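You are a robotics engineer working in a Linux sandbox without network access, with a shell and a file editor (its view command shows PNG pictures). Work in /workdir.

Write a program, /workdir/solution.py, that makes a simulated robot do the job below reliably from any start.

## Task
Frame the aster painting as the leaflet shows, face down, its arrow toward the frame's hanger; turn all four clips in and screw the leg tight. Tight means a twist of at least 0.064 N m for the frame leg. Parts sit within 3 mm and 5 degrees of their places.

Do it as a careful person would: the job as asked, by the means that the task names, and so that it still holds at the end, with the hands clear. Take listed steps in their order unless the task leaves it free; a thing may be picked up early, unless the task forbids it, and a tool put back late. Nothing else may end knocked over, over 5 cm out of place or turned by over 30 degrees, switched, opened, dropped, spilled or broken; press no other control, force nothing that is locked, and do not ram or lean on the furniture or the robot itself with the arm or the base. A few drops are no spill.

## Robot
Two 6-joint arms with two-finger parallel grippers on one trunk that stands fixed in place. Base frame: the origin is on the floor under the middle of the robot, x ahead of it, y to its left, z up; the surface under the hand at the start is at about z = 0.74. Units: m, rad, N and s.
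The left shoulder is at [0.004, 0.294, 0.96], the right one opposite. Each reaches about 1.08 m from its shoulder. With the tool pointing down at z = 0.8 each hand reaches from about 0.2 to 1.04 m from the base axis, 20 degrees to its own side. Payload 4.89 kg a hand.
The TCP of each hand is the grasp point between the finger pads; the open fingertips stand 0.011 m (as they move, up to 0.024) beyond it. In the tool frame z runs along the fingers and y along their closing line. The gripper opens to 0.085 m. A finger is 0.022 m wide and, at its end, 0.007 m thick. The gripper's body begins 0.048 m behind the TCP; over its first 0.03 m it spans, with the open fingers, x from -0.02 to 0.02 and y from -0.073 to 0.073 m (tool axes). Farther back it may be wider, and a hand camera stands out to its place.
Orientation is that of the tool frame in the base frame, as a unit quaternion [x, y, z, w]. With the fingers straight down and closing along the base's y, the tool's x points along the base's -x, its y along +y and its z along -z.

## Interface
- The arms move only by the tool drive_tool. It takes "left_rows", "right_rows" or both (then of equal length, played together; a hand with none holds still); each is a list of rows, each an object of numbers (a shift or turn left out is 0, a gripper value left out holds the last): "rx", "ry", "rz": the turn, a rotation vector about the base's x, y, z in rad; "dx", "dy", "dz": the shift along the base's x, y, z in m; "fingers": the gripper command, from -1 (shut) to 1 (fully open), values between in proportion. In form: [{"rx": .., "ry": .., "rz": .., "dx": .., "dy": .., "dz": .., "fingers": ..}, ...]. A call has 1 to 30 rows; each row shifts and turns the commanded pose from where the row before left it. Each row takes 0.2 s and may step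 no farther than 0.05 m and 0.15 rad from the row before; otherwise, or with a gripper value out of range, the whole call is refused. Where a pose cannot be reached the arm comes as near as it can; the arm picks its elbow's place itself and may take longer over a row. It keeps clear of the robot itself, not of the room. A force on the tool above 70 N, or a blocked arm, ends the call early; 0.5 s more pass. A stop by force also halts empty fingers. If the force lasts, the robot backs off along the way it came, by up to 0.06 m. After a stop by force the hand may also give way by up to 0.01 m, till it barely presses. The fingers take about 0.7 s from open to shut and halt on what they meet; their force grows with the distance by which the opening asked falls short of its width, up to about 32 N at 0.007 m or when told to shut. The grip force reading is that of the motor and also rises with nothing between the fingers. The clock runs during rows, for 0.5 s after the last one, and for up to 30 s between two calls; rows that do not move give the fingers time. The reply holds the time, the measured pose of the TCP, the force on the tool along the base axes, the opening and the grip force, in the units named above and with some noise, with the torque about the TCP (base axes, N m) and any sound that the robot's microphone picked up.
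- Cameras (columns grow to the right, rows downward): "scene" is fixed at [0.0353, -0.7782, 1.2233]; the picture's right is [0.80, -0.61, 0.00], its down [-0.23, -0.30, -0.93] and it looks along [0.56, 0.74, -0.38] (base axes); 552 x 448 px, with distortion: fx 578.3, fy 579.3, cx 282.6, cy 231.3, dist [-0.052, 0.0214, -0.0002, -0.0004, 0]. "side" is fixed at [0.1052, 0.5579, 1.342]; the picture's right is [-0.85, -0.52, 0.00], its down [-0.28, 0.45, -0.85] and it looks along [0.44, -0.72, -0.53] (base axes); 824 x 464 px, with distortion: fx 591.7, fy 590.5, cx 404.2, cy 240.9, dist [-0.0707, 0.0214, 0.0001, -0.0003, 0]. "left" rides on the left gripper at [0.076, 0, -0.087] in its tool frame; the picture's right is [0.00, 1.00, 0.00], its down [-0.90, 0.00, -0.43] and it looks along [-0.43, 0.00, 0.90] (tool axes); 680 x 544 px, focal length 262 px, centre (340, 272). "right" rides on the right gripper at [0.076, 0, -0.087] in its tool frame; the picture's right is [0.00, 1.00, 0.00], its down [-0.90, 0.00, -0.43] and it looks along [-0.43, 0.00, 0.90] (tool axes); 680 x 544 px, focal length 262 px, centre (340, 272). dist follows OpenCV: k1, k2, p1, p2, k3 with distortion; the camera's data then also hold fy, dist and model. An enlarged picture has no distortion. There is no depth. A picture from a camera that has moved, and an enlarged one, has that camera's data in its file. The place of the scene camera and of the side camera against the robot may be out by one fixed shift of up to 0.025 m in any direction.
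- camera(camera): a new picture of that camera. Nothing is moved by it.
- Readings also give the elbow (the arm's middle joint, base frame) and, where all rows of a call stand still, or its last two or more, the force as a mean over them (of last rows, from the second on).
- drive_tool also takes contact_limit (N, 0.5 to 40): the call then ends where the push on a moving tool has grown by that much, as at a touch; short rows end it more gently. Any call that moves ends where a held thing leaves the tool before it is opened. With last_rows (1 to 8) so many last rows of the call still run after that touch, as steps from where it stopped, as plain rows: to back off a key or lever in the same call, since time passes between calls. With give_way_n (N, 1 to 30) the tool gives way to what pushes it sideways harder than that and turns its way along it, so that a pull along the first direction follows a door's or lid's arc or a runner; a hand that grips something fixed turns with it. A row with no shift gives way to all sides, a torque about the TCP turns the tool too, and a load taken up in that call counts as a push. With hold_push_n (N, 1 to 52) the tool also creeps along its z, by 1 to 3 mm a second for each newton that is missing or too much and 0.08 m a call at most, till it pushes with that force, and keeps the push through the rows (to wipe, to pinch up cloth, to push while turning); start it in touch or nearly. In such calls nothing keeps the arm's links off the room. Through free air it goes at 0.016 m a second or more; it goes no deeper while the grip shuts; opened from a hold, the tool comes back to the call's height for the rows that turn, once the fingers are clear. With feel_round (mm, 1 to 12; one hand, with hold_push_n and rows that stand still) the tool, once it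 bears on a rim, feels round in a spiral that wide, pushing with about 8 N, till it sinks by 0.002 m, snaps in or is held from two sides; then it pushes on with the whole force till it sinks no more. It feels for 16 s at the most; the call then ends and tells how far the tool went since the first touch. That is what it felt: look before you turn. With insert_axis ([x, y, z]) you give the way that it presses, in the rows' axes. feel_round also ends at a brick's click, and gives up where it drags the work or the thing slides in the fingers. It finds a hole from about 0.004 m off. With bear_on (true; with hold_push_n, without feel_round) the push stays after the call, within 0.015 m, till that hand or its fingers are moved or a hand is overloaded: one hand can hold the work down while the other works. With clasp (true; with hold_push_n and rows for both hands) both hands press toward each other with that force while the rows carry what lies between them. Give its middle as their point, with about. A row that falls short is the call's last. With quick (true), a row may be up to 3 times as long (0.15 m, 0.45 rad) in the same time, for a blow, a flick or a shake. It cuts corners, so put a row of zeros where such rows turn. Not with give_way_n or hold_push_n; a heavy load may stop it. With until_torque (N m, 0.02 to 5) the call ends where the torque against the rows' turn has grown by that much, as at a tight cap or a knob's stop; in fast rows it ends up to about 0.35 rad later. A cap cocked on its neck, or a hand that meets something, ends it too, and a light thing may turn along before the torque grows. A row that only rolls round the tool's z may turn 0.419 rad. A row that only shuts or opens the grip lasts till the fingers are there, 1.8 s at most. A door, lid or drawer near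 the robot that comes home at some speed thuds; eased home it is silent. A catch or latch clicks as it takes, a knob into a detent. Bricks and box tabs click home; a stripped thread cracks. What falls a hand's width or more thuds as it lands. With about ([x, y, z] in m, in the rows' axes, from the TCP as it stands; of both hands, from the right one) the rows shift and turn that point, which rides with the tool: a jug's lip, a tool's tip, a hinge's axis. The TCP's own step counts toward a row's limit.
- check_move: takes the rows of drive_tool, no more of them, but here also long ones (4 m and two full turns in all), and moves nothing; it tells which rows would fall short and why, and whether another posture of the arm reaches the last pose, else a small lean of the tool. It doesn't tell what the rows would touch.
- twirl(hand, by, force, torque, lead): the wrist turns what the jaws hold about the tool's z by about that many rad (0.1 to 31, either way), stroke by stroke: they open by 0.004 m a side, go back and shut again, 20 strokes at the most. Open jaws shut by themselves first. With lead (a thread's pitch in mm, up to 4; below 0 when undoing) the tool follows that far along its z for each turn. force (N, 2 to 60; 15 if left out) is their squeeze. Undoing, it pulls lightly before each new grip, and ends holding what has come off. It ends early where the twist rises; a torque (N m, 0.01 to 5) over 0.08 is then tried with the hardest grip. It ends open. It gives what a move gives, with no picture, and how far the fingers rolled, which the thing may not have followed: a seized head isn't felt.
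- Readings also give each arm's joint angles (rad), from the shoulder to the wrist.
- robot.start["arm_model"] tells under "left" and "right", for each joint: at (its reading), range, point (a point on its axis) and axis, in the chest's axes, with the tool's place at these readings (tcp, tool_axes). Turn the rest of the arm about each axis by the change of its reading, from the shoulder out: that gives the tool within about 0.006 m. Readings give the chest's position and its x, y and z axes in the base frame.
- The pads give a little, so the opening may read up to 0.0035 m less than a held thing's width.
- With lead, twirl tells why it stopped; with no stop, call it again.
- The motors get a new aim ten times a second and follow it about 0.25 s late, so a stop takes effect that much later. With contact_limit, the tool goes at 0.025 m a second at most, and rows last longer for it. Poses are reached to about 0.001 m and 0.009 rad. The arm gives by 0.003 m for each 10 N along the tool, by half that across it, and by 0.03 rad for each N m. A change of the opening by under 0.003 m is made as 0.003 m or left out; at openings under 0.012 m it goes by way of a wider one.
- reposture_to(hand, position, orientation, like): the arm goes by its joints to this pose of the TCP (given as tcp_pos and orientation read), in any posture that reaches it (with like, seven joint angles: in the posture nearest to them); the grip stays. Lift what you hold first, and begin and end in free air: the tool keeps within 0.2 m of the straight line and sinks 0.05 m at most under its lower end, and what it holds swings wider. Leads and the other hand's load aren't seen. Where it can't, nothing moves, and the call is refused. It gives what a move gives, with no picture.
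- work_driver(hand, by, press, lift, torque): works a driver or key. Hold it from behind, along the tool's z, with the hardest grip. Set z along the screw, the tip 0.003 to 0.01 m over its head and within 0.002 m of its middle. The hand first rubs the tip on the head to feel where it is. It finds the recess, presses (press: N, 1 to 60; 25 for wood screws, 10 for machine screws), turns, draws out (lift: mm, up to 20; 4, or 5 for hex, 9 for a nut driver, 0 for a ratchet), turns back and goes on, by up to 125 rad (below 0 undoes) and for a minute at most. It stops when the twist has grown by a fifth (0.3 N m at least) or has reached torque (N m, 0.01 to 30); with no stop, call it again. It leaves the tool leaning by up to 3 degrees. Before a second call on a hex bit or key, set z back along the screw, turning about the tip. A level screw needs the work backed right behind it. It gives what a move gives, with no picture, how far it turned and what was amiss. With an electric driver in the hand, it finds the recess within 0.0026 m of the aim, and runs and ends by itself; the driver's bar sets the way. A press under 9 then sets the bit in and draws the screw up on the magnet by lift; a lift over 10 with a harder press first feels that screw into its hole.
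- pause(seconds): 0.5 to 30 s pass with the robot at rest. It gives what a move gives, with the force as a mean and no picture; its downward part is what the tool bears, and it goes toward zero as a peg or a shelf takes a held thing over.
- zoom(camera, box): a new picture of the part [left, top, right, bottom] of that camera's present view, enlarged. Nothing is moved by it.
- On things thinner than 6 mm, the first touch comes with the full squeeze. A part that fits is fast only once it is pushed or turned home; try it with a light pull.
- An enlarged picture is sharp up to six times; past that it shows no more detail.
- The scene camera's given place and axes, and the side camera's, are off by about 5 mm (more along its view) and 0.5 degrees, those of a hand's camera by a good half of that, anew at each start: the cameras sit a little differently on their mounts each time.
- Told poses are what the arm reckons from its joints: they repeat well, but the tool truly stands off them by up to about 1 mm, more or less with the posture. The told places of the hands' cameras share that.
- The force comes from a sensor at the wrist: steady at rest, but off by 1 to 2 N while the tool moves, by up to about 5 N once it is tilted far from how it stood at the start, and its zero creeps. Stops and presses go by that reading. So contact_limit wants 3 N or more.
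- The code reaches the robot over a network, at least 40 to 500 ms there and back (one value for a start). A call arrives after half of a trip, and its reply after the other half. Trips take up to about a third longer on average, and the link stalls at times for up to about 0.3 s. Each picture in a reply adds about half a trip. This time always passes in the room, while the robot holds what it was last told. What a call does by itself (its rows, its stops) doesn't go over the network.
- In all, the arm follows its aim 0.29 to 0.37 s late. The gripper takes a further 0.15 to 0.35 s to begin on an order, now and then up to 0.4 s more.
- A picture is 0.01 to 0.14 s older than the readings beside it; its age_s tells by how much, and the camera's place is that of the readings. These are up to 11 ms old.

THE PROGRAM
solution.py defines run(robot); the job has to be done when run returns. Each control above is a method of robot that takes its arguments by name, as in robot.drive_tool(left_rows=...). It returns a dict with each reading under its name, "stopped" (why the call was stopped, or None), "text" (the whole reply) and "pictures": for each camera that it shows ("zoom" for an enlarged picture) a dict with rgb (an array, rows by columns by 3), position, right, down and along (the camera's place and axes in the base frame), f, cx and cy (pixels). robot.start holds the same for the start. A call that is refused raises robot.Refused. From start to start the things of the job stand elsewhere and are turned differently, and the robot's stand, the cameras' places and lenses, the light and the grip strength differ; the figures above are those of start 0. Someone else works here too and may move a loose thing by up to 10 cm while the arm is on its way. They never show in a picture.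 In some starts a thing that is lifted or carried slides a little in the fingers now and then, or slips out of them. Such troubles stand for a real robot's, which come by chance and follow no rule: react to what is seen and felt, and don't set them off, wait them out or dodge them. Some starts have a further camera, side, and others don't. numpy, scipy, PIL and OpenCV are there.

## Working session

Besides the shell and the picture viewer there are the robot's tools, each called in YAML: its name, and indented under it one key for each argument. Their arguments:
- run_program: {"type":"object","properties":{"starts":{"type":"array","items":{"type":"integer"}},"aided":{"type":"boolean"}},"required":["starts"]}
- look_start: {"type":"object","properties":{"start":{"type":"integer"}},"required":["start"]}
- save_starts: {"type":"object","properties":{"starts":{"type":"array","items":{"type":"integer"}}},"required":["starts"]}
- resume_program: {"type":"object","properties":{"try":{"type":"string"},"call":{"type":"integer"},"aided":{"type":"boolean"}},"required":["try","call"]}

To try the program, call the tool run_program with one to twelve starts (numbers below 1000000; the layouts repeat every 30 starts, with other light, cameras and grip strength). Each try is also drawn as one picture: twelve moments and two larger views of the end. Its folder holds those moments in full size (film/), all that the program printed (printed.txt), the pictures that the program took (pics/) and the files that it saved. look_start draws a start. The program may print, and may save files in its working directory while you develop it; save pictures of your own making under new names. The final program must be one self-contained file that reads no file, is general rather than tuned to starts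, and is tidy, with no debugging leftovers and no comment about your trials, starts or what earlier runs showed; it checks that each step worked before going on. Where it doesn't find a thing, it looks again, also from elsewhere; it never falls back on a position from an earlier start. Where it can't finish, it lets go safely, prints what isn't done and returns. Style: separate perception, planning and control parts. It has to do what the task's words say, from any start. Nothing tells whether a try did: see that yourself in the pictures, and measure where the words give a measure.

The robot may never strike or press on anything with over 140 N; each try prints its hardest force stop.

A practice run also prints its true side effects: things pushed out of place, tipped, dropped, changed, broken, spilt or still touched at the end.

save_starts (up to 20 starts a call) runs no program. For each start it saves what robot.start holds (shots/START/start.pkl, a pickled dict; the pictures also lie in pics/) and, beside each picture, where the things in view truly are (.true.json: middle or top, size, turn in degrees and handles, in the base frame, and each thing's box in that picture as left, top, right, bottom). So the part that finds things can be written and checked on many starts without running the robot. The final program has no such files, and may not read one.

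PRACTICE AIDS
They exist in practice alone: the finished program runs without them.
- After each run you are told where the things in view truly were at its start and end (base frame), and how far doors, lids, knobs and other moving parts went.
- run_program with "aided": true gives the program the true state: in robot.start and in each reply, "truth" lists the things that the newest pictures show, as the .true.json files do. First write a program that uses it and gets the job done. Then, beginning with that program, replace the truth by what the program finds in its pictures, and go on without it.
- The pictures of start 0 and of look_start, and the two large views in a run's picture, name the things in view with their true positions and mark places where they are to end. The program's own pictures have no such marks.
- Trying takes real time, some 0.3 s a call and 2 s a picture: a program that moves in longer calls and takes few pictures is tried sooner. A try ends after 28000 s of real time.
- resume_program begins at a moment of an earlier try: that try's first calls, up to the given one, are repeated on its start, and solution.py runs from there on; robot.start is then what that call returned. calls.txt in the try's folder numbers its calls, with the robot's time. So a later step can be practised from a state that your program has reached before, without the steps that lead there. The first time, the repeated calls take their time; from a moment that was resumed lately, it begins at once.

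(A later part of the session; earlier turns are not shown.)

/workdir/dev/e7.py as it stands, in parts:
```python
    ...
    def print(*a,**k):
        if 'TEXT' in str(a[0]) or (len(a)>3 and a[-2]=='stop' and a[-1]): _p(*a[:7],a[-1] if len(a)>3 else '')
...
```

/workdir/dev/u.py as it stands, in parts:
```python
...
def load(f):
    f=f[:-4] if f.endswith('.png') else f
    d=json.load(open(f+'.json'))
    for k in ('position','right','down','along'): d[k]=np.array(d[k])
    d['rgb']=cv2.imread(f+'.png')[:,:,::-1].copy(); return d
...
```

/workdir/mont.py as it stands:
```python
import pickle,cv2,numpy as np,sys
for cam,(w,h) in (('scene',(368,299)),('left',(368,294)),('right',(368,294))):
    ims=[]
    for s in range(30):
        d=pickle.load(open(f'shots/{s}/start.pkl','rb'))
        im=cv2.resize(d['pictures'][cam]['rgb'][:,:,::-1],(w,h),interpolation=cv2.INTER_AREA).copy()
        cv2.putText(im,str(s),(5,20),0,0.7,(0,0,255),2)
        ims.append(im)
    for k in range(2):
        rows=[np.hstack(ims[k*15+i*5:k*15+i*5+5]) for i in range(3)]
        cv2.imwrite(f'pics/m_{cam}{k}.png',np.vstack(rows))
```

```bash
cd /workdir; echo ------; cat dev/base.py; echo ------; cat dev/e3.py
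```

```text
------
import numpy as np, pickle, time
from scipy.spatial.transform import Rotation as Rot
np.set_printoptions(precision=4,suppress=True,linewidth=200)
X,Y,Z=np.eye(3)
def tool(z,y):
    z=np.array(z,float);z/=np.linalg.norm(z);y=np.array(y,float);y-=z*(y@z);y/=np.linalg.norm(y)
    return np.column_stack([np.cross(y,z),y,z])
def rot(ax,deg): return Rot.from_rotvec(np.array(ax,float)*np.radians(deg)).as_matrix()
def yawdown(deg): return rot(Z,deg)@tool([0,0,-1],[0,1,0])
def fg(gap): return float(np.clip(2*gap/0.085-1,-1,1))
def tip(g): return 0.0237-(0.057-np.sqrt(0.057**2-max(g/2-0.005,0)**2))
class Arm:
    def __init__(s,robot,side,st):
        s.robot=robot;s.side=side;s.st=st; s.sync()
    def sync(s): s.cp,s.cR=s.p,s.R
    @property
    def p(s): return np.array(s.st['r'][s.side+'_tcp_pos'],float)
    @property
    def R(s): return Rot.from_quat(s.st['r'][s.side+'_orientation']).as_matrix()
    def g(s,k): return s.st['r'][s.side+'_'+k]
    def rows(s,p,R=None,step=0.045,turn=0.14,fingers=None):
        R=s.cR if R is None else R
        d=np.array(p)-s.cp; w=Rot.from_matrix(R@s.cR.T).as_rotvec()
        n=int(max(1,np.ceil(np.linalg.norm(d)/step),np.ceil(np.linalg.norm(w)/turn)))
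        row=dict(zip(('dx','dy','dz','rx','ry','rz'),map(float,np.r_[d,w]/n)))
        if fingers is not None: row['fingers']=fingers
        s.cp,s.cR=np.array(p,float),R
        return [dict(row) for _ in range(n)]
    def drive(s,rows,**k):
        for i in range(0,len(rows),30):
            r=s.robot.drive_tool(**{s.side+'_rows':rows[i:i+30]},**k); s.st['r']=r
            print(s.side,'t',r['time_s'],'p',s.p,'err',((s.p-s.cp)*1e3).round(1),'F',s.g('contact_force'),'M',s.g('moment'),'gap',s.g('finger_gap'),s.g('grasp_force'),'q',s.g('joint angles'),'stop',r['stopped'])
            ex=[l for l in r['text'].split('\n') if not l.startswith(('left_','right_','chest','time_s','left joints','right joints')) and l!=r['stopped']]
            if ex: print('   TEXT',ex)
            if r['stopped']: s.sync(); break
        return r
    def go(s,p,R=None,step=0.045,turn=0.14,fingers=None,**k):
        return s.drive(s.rows(p,R,step,turn,fingers),**k)
    def by(s,d,**k): return s.go(s.cp+np.array(d),**k)
    def grip(s,f): return s.drive([{'fingers':f}])
def arms(robot):
    st={'r':robot.start}
    return Arm(robot,'left',st),Arm(robot,'right',st)
def proj(pic,P):
    d=np.array(P)-pic['position']; z=d@pic['along']
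    return np.array([pic['cx']+pic['f']*(d@pic['right'])/z,pic['cy']+pic['f']*(d@pic['down'])/z])
def zoom_at(robot,cam,pic,P,half):
    u,v=proj(pic,P); H,W=pic['rgb'].shape[:2]
    hv=half*H/W
    u=np.clip(u,half,W-half); v=np.clip(v,hv,H-hv)
    return robot.zoom(camera=cam,box=[int(u-half),int(v-hv),int(u+half),int(v+hv)])
def truth(r): return {t['name']:t for t in r['truth']}
def show(r,*names):
    T=truth(r)
    for n in T:
        if any(m in n for m in names): print('   TRUTH',n,{k:v for k,v in T[n].items() if k in('centre','yaw','tilt','foot_top_z','now')})
------
def run(robot):
    L,R=arms(robot)
    T=truth(robot.start); sc=robot.start['pictures']['scene']
    F=np.array(T['picture frame']['centre']); F[2]=0
    def snap(name,P=None):
        r=zoom_at(robot,'scene',sc,F+[0,0,0.8] if P is None else P,90); show(r,name); return r
    floor=0.755
    for name,A,t,sg in (('acrylic pane',R,0.002,1),('window mount',L,0.002,1),('aster painting',R,0.002,1),('frame backboard',L,0.003,-1)):
        print('=====',name)
        c=np.array(T[name]['centre'])
        if sg<0: c[0]+=0.004
        d=0.012
        Rg=yawdown(-90 if A is R else 90)
        top=c+[0,0,0.051]
        A.go(top+[0,0,0.15],Rg,fingers=fg(0.025))
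        A.go(top+[0,0,tip(0)-d+0.03]); 
        A.go(top+[0,0,tip(0)-d],step=0.015); A.grip(-1)
        A.by([0,0,0.02],step=0.01)
        A.by([0,0,0.04])
        reach=0.102+tip(0)-d
        Ry=rot(Z,15)@Rg
        A.go(F+[0,0,0.79+reach],Ry)
        A.go(F+[0,0,floor+0.001+reach],step=0.01,contact_limit=3)
        A.go(A.cp,Rg,turn=0.04)
        r=robot.camera(camera=A.side); show(r,name); pic=r['pictures'][A.side]
        s=1 if A is R else -1
        zoom_at(robot,A.side,pic,F+[0,s*0.076,0.76],57)
        A.by([0,0.003,0],step=0.001)
        zoom_at(robot,A.side,pic,F+[0,s*0.076,0.76],57)
        A.by([0,-0.001,0],step=0.001)
        F[1]+=0.002
        r=zoom_at(robot,A.side,pic,F+[0,s*0.076,0.76],57); show(r,name,'picture frame')
        al=60
        Rl=rot(Y,-sg*(90-al))@Rg
        zt=Rl[:,2]
        up=np.array([sg*np.sin(np.radians(al)),0,np.cos(np.radians(al))])
        hinge=F+[sg*(0.052-t*np.sin(np.radians(al))-0.0005),0,floor]   # lower-face corner
        E=hinge+up*t/2
        rows=[];p0=A.cp+Rg[:,2]*reach
        for k in np.linspace(0,1,11)[1:]:
            Rk=rot(Y,-sg*(90-al)*k)@Rg
            rows+=A.rows(p0*(1-k)+k*(E+[0,0,0.0008])-Rk[:,2]*reach,Rk)
        A.drive(rows)
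        r=robot.camera(camera=A.side); show(r,name); pic=r['pictures'][A.side]
        zoom_at(robot,A.side,pic,F+[sg*0.05,s*0.076,0.76],57)
        gap=0.02
        A.grip(fg(gap))
        def tcp_for(th,dd,push=0.0):
            th=np.radians(th)
            edge=F+[sg*(0.052-t*np.sin(th)-0.102*np.cos(th)+push),0,floor+0.102*np.sin(th)]
            return edge+up*gap/2-zt*(tip(gap)-dd)
        rows=[]
        thend=np.degrees(np.arcsin((0.767+0.007*np.cos(np.radians(al))+d*np.sin(np.radians(al))-floor)/0.102))
        for th in np.linspace(54,thend,12): rows+=A.rows(tcp_for(th,d))
        A.drive(rows)
        A.go(tcp_for(thend,d,0.002),step=0.001)
        snap(name)
        A.by([-sg*0.016,0,0],step=0.002)
        A.by([0,0,0.1])
        A.go(F+[0,0,0.9],yawdown(0))
        pic=robot.camera(camera=A.side)['pictures'][A.side]
        r=zoom_at(robot,A.side,pic,F+[0,0,0.76],140); show(r,name,'picture frame')
        A.go(F+[0,0.25*(1 if A is L else -1),1.0],yawdown(0))
        F=np.array(truth(r)['picture frame']['centre']); F[2]=0
        floor+=t
```

```bash
cd /workdir; cat dev/e4.py; echo ------; cat dev/e5.py; echo -----; cat dev/e8.py; echo ----; cat dev/u.py; cat dev/mont.py; ls runs/012_start0 runs/012_start0/pics; nproc; free -g
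```

```text
def run(robot):
    r0=robot.pause(seconds=0.5)
    st={'r':r0}; L,R=Arm(robot,'left',st),Arm(robot,'right',st)
    r=robot.camera(camera='scene'); sc=r['pictures']['scene']
    T=truth(r)
    F=np.array(T['picture frame']['centre']); F[2]=0
    def snap(*name,P=None,half=90):
        r=zoom_at(robot,'scene',sc,F+[0,0,0.8] if P is None else P,half); show(r,*name); return r
    A=R
    for nm,piv,dr,turn,yaw0 in (('near',(-.058,-.038),(0,-1),90,-90),('right',(.008,-.083),(-1,0),-90,0),('far',(.058,.042),(0,-1),-90,90),('left',(-.008,.083),(1,0),-90,0)):
        P=F+[*piv,0]; dr=np.array([*dr,0.])
        c=P+dr*0.014+[0,0,0.7685+tip(0)]
        Rg=yawdown(yaw0)
        A.go(c+[0,0,0.04],Rg,fingers=fg(0.016))
        A.go(c,step=0.02,contact_limit=4)
        A.grip(-1)
        rows=[]
        for a in np.linspace(0,turn,13)[1:]:
            rows+=A.rows(P+rot(Z,a)@(c-P),rot(Z,a)@Rg)
        for k in range(0,12,3): A.drive(rows[k:k+3])
        A.grip(fg(0.016))
        A.by([0,0,0.04])
        r=snap('clip','picture frame')
        F=np.array(truth(r)['picture frame']['centre']); F[2]=0
    leg=np.array(T['frame leg']['centre'])
    A.go(A.cp+[0,0,0.1],yawdown(0),fingers=fg(0.04))
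    A.go([leg[0],leg[1],0.92])
    A.go([leg[0],leg[1],0.822+tip(0.015)-0.025],step=0.02)
    A.grip(-1)
    pic=robot.camera(camera='right')['pictures']['right']
    A.by([0,0,0.05],step=0.01)
    r=robot.camera(camera='right'); show(r,'leg'); pic=r['pictures']['right']
    zoom_at(robot,'right',pic,leg+[0,0,0.03],57)
    snap('leg',P=leg+[0,0,0.03],half=46)
------
def run(robot):
    r0=robot.pause(seconds=0.5)
    st={'r':r0}; L,R=Arm(robot,'left',st),Arm(robot,'right',st)
    r=robot.camera(camera='scene'); sc=r['pictures']['scene']
    T=truth(r)
    F=np.array(T['picture frame']['centre']); F[2]=0
    def snap(*name,P=None,half=90):
        r=zoom_at(robot,'scene',sc,F+[0,0,0.8] if P is None else P,half); show(r,*name); return r
    A=R
    B=np.array(T['frame backboard']['centre']); H=B+[0.028,0,0]; H[2]=0.769
    reach=0.8209-0.755
    A.go(H+[0,0,reach+0.03])
    A.go(H+[0,0,reach+0.004])
    snap('leg','backb',P=H+[0,0,0.01],half=46)
    pic=robot.camera(camera='right')['pictures']['right']
    zoom_at(robot,'right',pic,H,57)
    A.go(H+[0,0,reach-0.006],contact_limit=3,step=0.002)
    snap('leg','backb',P=H+[0,0,0.01],half=46)
    r=A.drive([{}]*5,hold_push_n=6,feel_round=3)
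    snap('leg','backb',P=H+[0,0,0.01],half=46)
    for k in range(3):
        r=robot.twirl(hand='right',by=6.28,force=15,lead=0.8,torque=0.08); st['r']=r; print(r['text'])
        snap('leg','backb','picture frame',P=H+[0,0,0.01],half=46)
-----
def run(robot):
    global print
    print=lambda *a,**k:None
    L,R=arms(robot); T={}
    pics=[]
    def keep(tag,r,k): T.update(truth(r)); p=r['pictures'][k]; p['tag']=tag; pics.append(p); return p
    for k in robot.start['pictures']: keep('start_'+k,robot.start,k)
    for A,s in ((L,1),(R,-1)):
        A.go([0.42,s*0.25,1.08],yawdown(0)); keep('over_'+A.side,robot.camera(camera=A.side),A.side)
    F=np.array(T['picture frame']['centre']); F[2]=0.764
    for A,s in ((L,1),(R,-1)):
        def shot(tag,P=None,half=None):
            A.drive([{}])
            p=keep(tag+'_'+A.side,robot.camera(camera=A.side),A.side); p['tcp']=A.p; p['R']=A.R
            if P is not None:
                p=keep(tag+'z_'+A.side,zoom_at(robot,A.side,p,P,half),'zoom'); p['tcp']=A.p; p['R']=A.R
        for i,(yaw,h,tilt) in enumerate(((-90,0.26,0),(-90,0.13,0),(0,0.13,20),(90,0.13,0),(90,0.26,0))):
            Rt=rot(Z,yaw)@rot(Y,tilt)@yawdown(0)
            cam=F+[0,0,h+0.087]+rot(Z,yaw)@[-0.03,0,0]
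            A.go(cam-Rt@[0.076,0,-0.087],Rt)
            shot('cal%d'%i,F,int(262*0.125/(h+0.087)))
        for i,(x,yaw) in enumerate(((-0.11,0),(0.04,0),(0.05,180))):
            A.go([F[0]+x,F[1]+s*0.24,0.97],yawdown(yaw*s*0.99)); shot('side%d'%i)
        for i,x in enumerate((0.03,-0.105)):
            A.go([F[0]+x,F[1]+s*0.24,0.93],yawdown(90*s)); shot('pre%d'%i,[F[0]+x,F[1]+s*0.24,0.76],57)
        if A is R:
            A.go([F[0]-0.14,F[1]-0.07,0.90],yawdown(0)); shot('leg',[F[0]-0.14,F[1]-0.07,0.79],70)
        A.go([0.42,F[1]+s*0.33,1.05],yawdown(0))
    pickle.dump((pics,T),open('data.pkl','wb'))
----
import json,cv2,numpy as np
def load(f):
    f=f[:-4] if f.endswith('.png') else f
    d=json.load(open(f+'.json'))
    for k in ('position','right','down','along'): d[k]=np.array(d[k])
    d['rgb']=cv2.imread(f+'.png')[:,:,::-1].copy(); return d
def ray(p,u,v): return p['along']+(u-p['cx'])/p['f']*p['right']+(v-p['cy'])/p['f']*p['down']
def onz(p,u,v,z):
    d=ray(p,u,v); return p['position']+d*(z-p['position'][2])/d[2]
def proj(p,P):
    d=np.array(P)-p['position']; z=d@p['along']
    return np.stack([p['cx']+p['f']*(d@p['right'])/z,p['cy']+p['f']*(d@p['down'])/z],-1)
import cv2,sys,numpy as np,os
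# usage: mont.py out cols scale files...
out,cols,sc=sys.argv[1],int(sys.argv[2]),float(sys.argv[3])
ims=[]
for f in sys.argv[4:]:
    i=cv2.imread(f); i=cv2.resize(i,None,fx=sc,fy=sc,interpolation=cv2.INTER_AREA)
    cv2.putText(i,'/'.join(f.split('/')[-3::2]),(4,14),0,0.45,(0,255,255),1); ims.append(i)
H=max(i.shape[0] for i in ims);W=max(i.shape[1] for i in ims)
def pad(i):
    o=np.zeros((H,W,3),np.uint8); o[:i.shape[0],:i.shape[1]]=i; return o
ims=[pad(i) for i in ims]
while len(ims)%cols: ims.append(np.zeros((H,W,3),np.uint8))
cv2.imwrite(out,np.vstack([np.hstack(ims[i:i+cols]) for i in range(0,len(ims),cols)]))
runs/012_start0:
calls.txt
data.pkl
film
film.png
pics
printed.txt
solution.py

runs/012_start0/pics:
000_left.json
000_left.png
000_right.json
000_right.png
000_scene.json
000_scene.png
000_side.json
000_side.png
002_left.json
002_left.png
004_right.json
004_right.png
008_left.json
008_left.png
009_zoom.json
009_zoom.png
012_left.json
012_left.png
013_zoom.json
013_zoom.png
017_left.json
017_left.png
018_zoom.json
018_zoom.png
022_left.json
022_left.png
023_zoom.json
023_zoom.png
026_left.json
026_left.png
027_zoom.json
027_zoom.png
031_left.json
031_left.png
034_left.json
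034_left.png
038_left.json
038_left.png
042_left.json
042_left.png
043_zoom.json
043_zoom.png
046_left.json
046_left.png
047_zoom.json
047_zoom.png
052_right.json
052_right.png
053_zoom.json
053_zoom.png
057_right.json
057_right.png
058_zoom.json
058_zoom.png
062_right.json
062_right.png
063_zoom.json
063_zoom.png
066_right.json
066_right.png
067_zoom.json
067_zoom.png
071_right.json
071_right.png
072_zoom.json
072_zoom.png
076_right.json
076_right.png
079_right.json
079_right.png
083_right.json
083_right.png
087_right.json
087_right.png
088_zoom.json
088_zoom.png
091_right.json
091_right.png
092_zoom.json
092_zoom.png
096_right.json
096_right.png
097_zoom.json
097_zoom.png
2
               total        used        free      shared  buff/cache   available
Mem:               3           0           3           0           0           3
Swap:              0           0           0
```

```bash
cd /workdir; mkdir -p tmp; python3 dev/mont.py tmp/m1.png 3 0.75 runs/012_start0/pics/{002_left,004_right,008_left,009_zoom,012_left,013_zoom,017_left,018_zoom,031_left}.png; python3 dev/mont.py tmp/m2.png 3 0.75 runs/012_start0/pics/{034_left,038_left,042_left,043_zoom,046_left,047_zoom,076_right,079_right,083_right}.png; cat runs/012_start0/printed.txt | head; python3 -c "
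import pickle
p,T=pickle.load(open('runs/012_start0/data.pkl','rb'))
print([x['tag'] for x in p]); print(p[4].keys())
for k,v in T.items(): print(k,v)
"
```

```text
['start_scene', 'start_right', 'start_left', 'start_side', 'over_left', 'over_right', 'cal0_left', 'cal0z_left', 'cal1_left', 'cal1z_left', 'cal2_left', 'cal2z_left', 'cal3_left', 'cal3z_left', 'cal4_left', 'cal4z_left', 'side0_left', 'side1_left', 'side2_left', 'pre0_left', 'pre0z_left', 'pre1_left', 'pre1z_left', 'cal0_right', 'cal0z_right', 'cal1_right', 'cal1z_right', 'cal2_right', 'cal2z_right', 'cal3_right', 'cal3z_right', 'cal4_right', 'cal4z_right', 'side0_right', 'side1_right', 'side2_right', 'pre0_right', 'pre0z_right', 'pre1_right', 'pre1z_right', 'leg_right', 'legz_right']
dict_keys(['position', 'right', 'down', 'along', 'f', 'cx', 'cy', 'age_s', 'rgb', 'tag'])
acrylic pane {'name': 'acrylic pane', 'centre': [0.395, -0.325, 0.799], 'size': [0.152, 0.102, 0.002], 'yaw': -90.0, 'tilt': 90, 'foot_top_z': [0.748, 0.85]}
window mount {'name': 'window mount', 'centre': [0.53, 0.155, 0.799], 'size': [0.152, 0.102, 0.002], 'yaw': -90.0, 'tilt': 90, 'foot_top_z': [0.748, 0.85]}
aster painting {'name': 'aster painting', 'centre': [0.53, -0.325, 0.799], 'size': [0.152, 0.102, 0.002], 'yaw': -90.0, 'tilt': 90, 'foot_top_z': [0.748, 0.85]}
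frame backboard {'name': 'frame backboard', 'centre': [0.391, 0.155, 0.799], 'size': [0.152, 0.102, 0.009], 'yaw': -90.0, 'tilt': 91, 'foot_top_z': [0.748, 0.85]}
frame leg {'name': 'frame leg', 'centre': [0.36, -0.155, 0.788], 'size': [0.015, 0.015, 0.067], 'yaw': -90.0, 'tilt': 0, 'foot_top_z': [0.755, 0.822]}
left turn clip {'name': 'left turn clip', 'centre': [0.502, -0.002, 0.767], 'handles': [[0.506, -0.002, 0.77]], 'moves': 'turns', 'axis': [0.0, 0.0, -1.0], 'pivot': [0.492, -0.002, 0.764], 'now': 0.0, 'shut_open': [0.0, 90.0]}
far turn clip {'name': 'far turn clip', 'centre': [0.558, -0.053, 0.767], 'handles': [[0.558, -0.057, 0.77]], 'moves': 'turns', 'axis': [0.0, 0.0, -1.0], 'pivot': [0.558, -0.043, 0.764], 'now': 0.0, 'shut_open': [0.0, 90.0]}
picture frame leaflet {'name': 'picture frame leaflet', 'centre': [0.768, -0.059, 0.873], 'size': [0.42, 0.193, 0.265], 'yaw': -99.0, 'tilt': 0, 'foot_top_z': [0.74, 1.005]}
picture frame {'name': 'picture frame', 'centre': [0.5, -0.085, 0.757], 'size': [0.192, 0.142, 0.017], 'yaw': -90.0, 'tilt': 0, 'foot_top_z': [0.748, 0.765]}
picture frame drawing board {'name': 'picture frame drawing board', 'centre': [0.47, -0.085, 0.75], 'size': [0.8, 0.3, 0.02], 'yaw': -90.0, 'tilt': 0, 'foot_top_z': [0.74, 0.76]}
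near turn clip {'name': 'near turn clip', 'centre': [0.442, -0.133, 0.767], 'handles': [[0.442, -0.137, 0.77]], 'moves': 'turns', 'axis': [0.0, 0.0, 1.0], 'pivot': [0.442, -0.123, 0.764], 'now': 0.0, 'shut_open': [0.0, 90.0]}
right turn clip {'name': 'right turn clip', 'centre': [0.498, -0.168, 0.767], 'handles': [[0.494, -0.168, 0.77]], 'moves': 'turns', 'axis': [0.0, 0.0, -1.0], 'pivot': [0.508, -0.168, 0.764], 'now': 0.0, 'shut_open': [0.0, 90.0]}
```

View /workdir/tmp/m1.png

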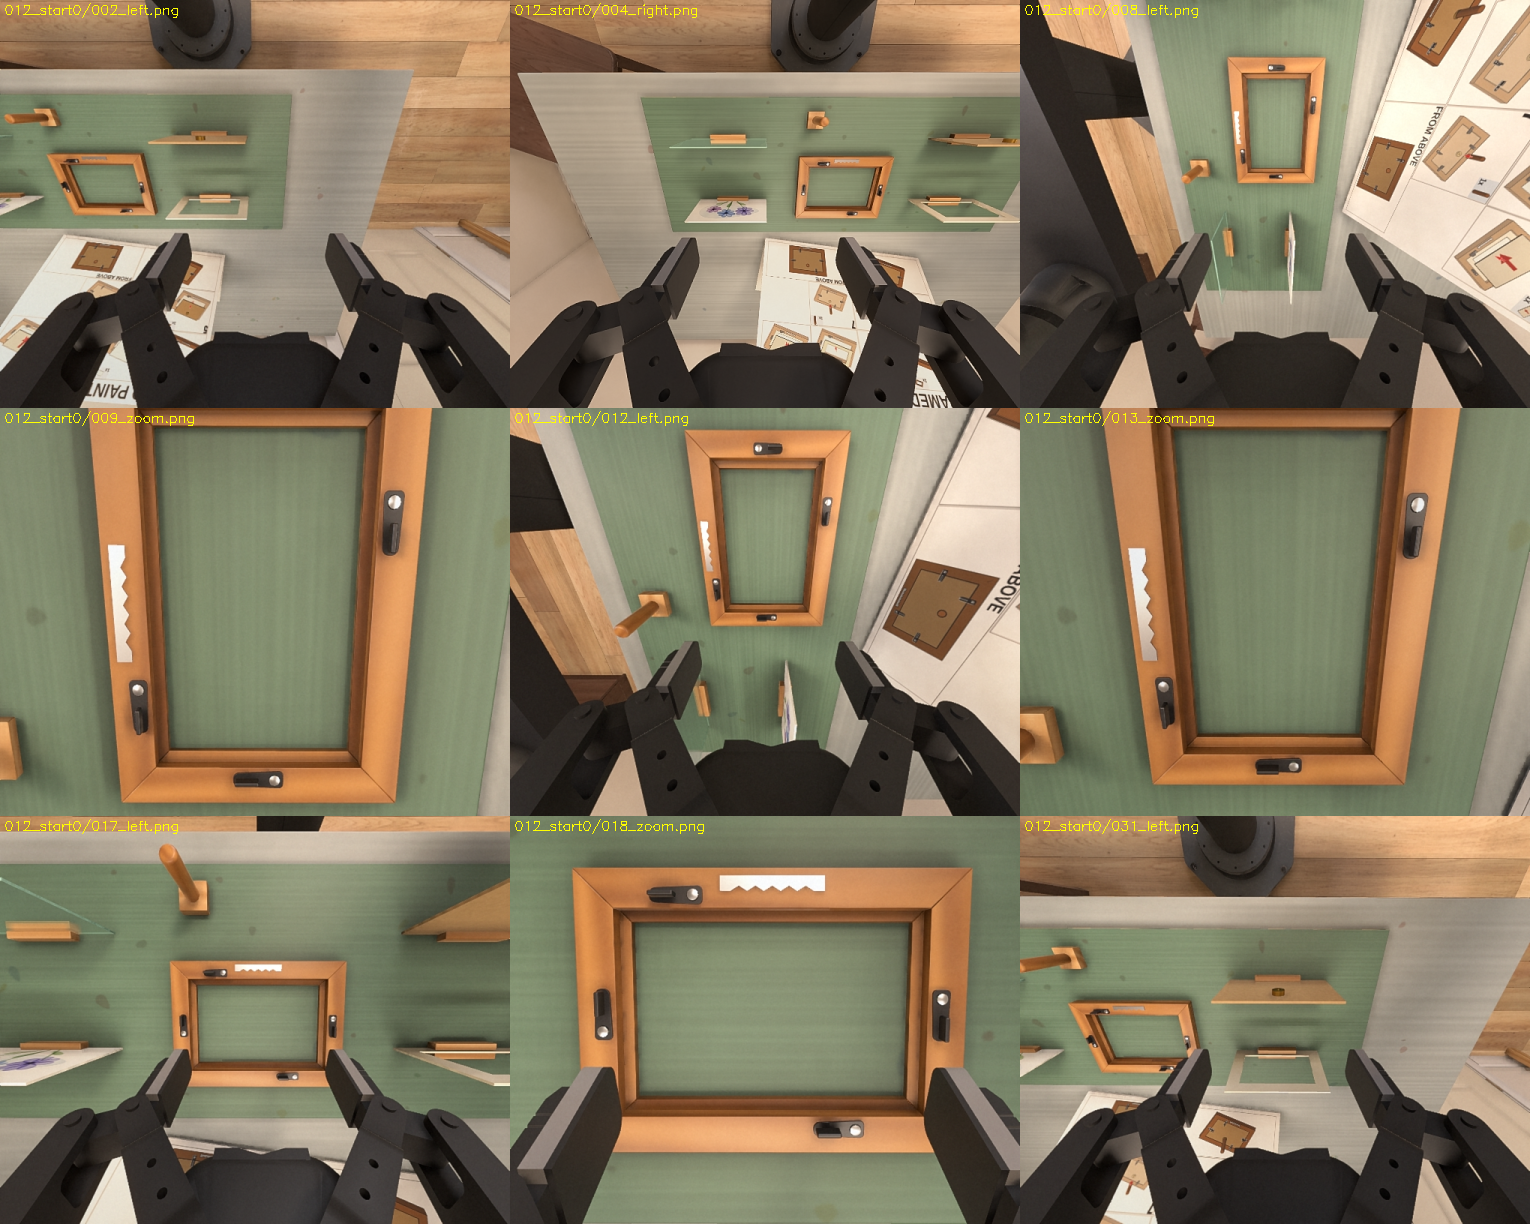

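View /workdir/tmp/m2.png

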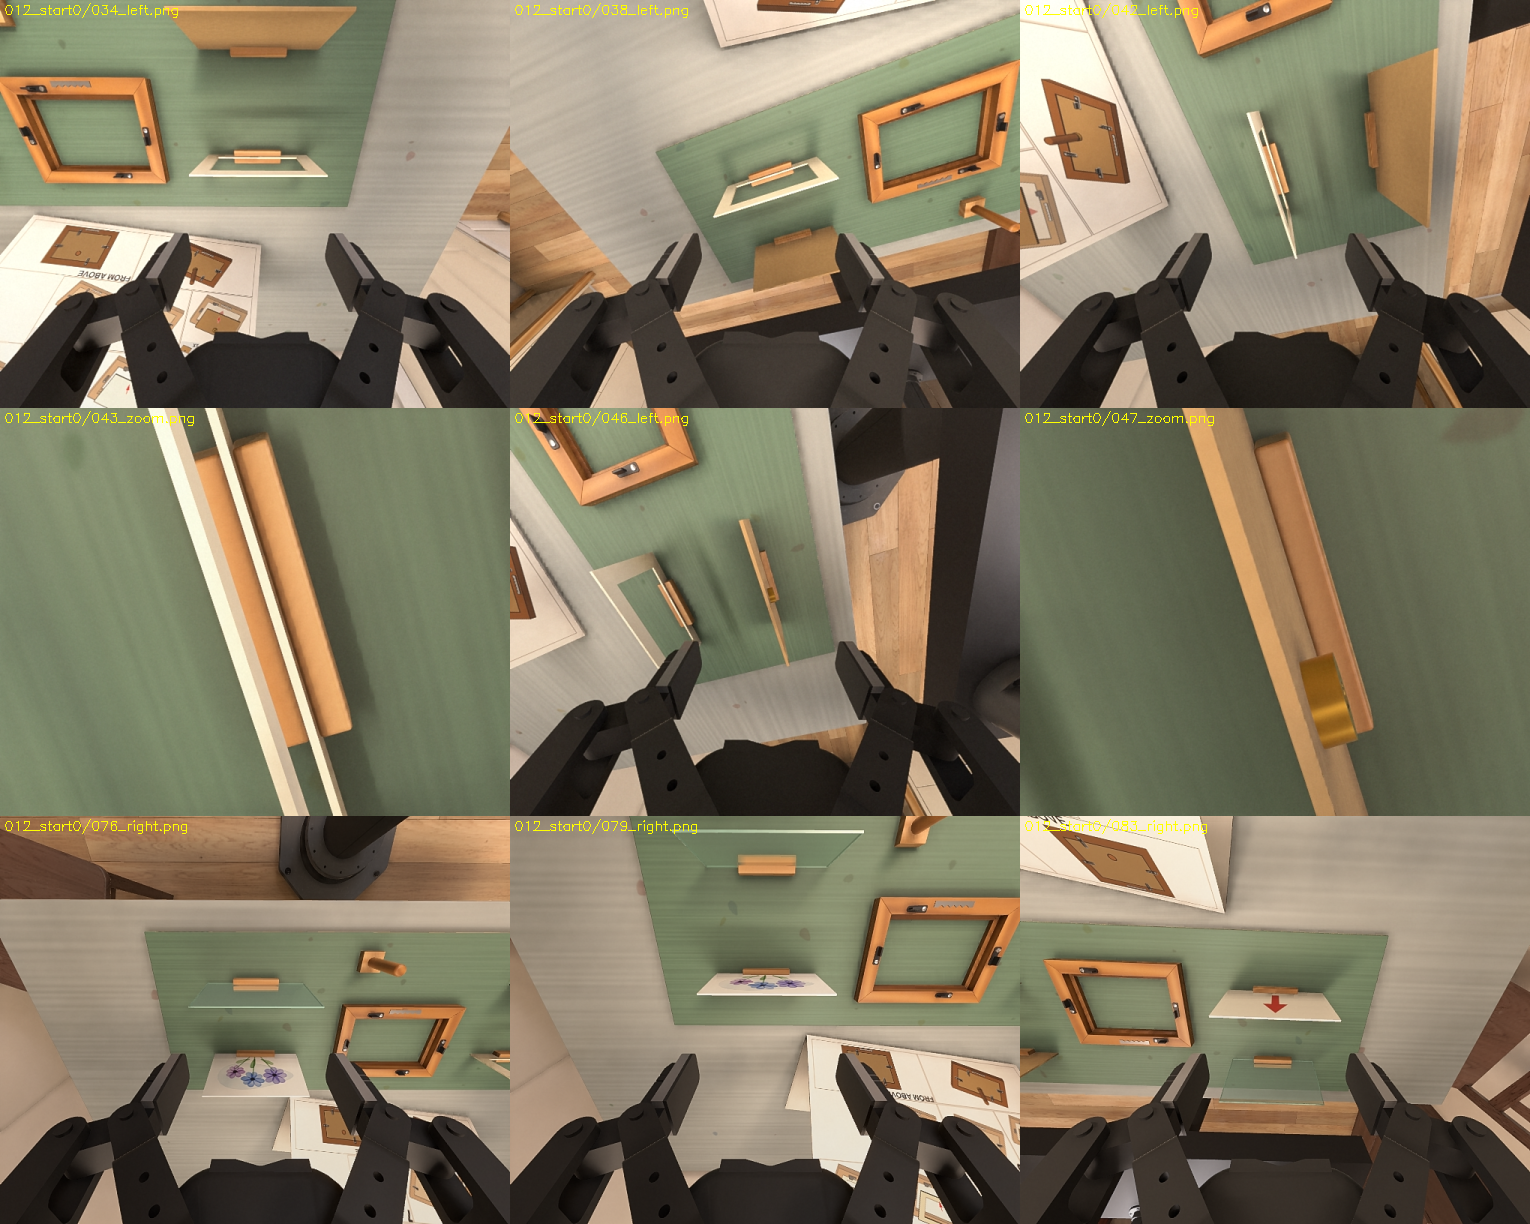

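```bash
cd /workdir; f=""; for s in 16 18 20 22 23 41 58; do f="$f runs/012_start$s/pics/004_right.png $(ls runs/012_start$s/pics/*_right.png | sed -n 4p) $(ls runs/012_start$s/pics/*_right.png | sed -n 8p) $(ls runs/012_start$s/pics/*_left.png | sed -n 8p)"; done; python3 dev/mont.py tmp/m1.png 4 0.5 $f
```

```text
[ WARN:0@0.077] global loadsave.cpp:275 findDecoder imread_('runs/012_start18/pics/004_right.png'): can't open/read file: check file path/integrity
Traceback (most recent call last):
  File "/workdir/dev/mont.py", line 6, in <module>
    i=cv2.imread(f); i=cv2.resize(i,None,fx=sc,fy=sc,interpolation=cv2.INTER_AREA)
                       ~~~~~~~~~~^^^^^^^^^^^^^^^^^^^^^^^^^^^^^^^^^^^^^^^^^^^^^^^^^
cv2.error: OpenCV(4.12.0) /io/opencv/modules/imgproc/src/resize.cpp:4208: error: (-215:Assertion failed) !ssize.empty() in function 'resize'
```

View /workdir/tmp/m1.png

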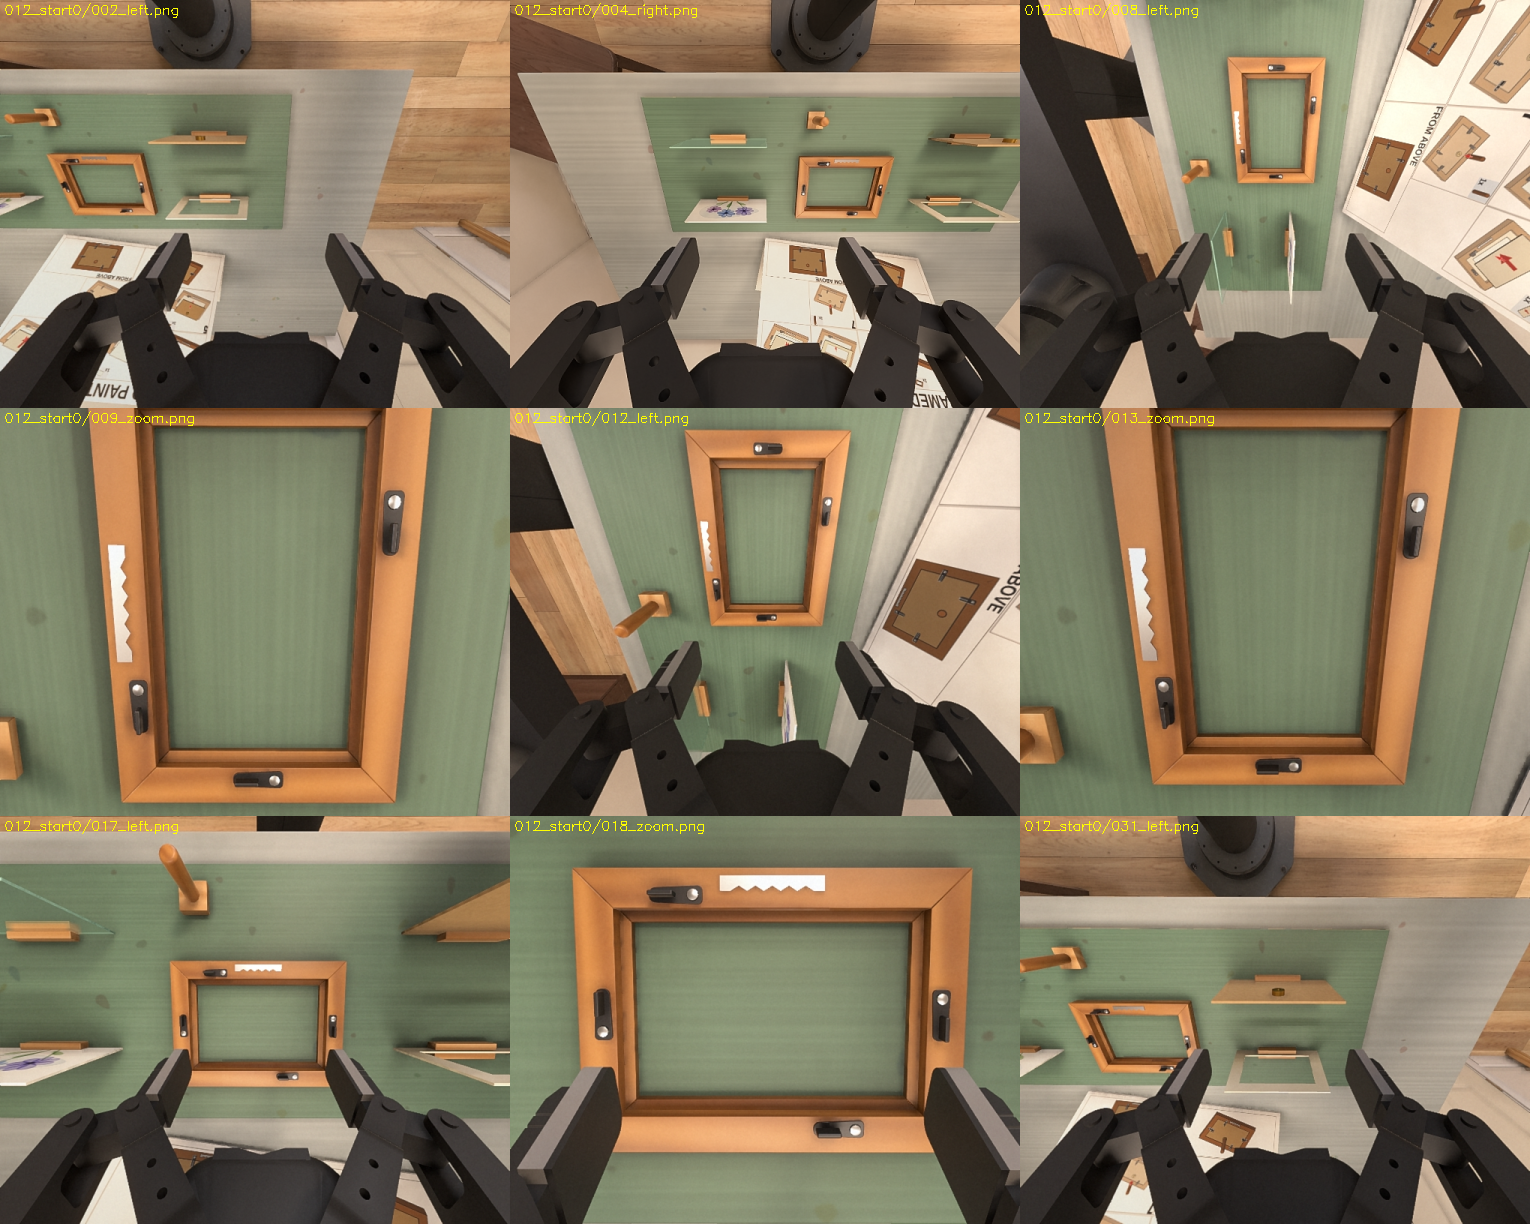

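```bash
cd /workdir; cat > dev/d.py <<'EOF'
import pickle,cv2,numpy as np
STARTS=[0,16,18,20,22,23,41,58]
def data(s):
    p,T=pickle.load(open(f'/workdir/runs/012_start{s}/data.pkl','rb'))
    return {x['tag']:x for x in p},T
def mont(out,ims,cols,sc=1.0,labels=None):
    o=[]
    for k,i in enumerate(ims):
        i=np.ascontiguousarray(np.clip(i,0,255).astype(np.uint8))
        if i.ndim==2: i=np.dstack([i]*3)
        if sc!=1: i=cv2.resize(i,None,fx=sc,fy=sc,interpolation=cv2.INTER_AREA)
        if labels: cv2.putText(i,str(labels[k]),(4,14),0,0.45,(255,255,0),1)
        o.append(i)
    H=max(i.shape[0] for i in o);W=max(i.shape[1] for i in o)
    def pad(i):
        z=np.zeros((H,W,3),np.uint8); z[:i.shape[0],:i.shape[1]]=i; return z
    o=[pad(i) for i in o]
    while len(o)%cols: o.append(np.zeros((H,W,3),np.uint8))
    cv2.imwrite(out,np.vstack([np.hstack(o[i:i+cols]) for i in range(0,len(o),cols)])[:,:,::-1])
EOF
cd dev; python3 -c "
from d import *
ims=[];lab=[]
for s in STARTS[1:]:
    P,T=data(s)
    for t in ('over_right','cal1z_right','side0_right','side0_left'): ims.append(P[t]['rgb']); lab.append((s,t))
mont('../tmp/m1.png',ims,4,0.5,lab)
"
```

```text
(no output)
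```

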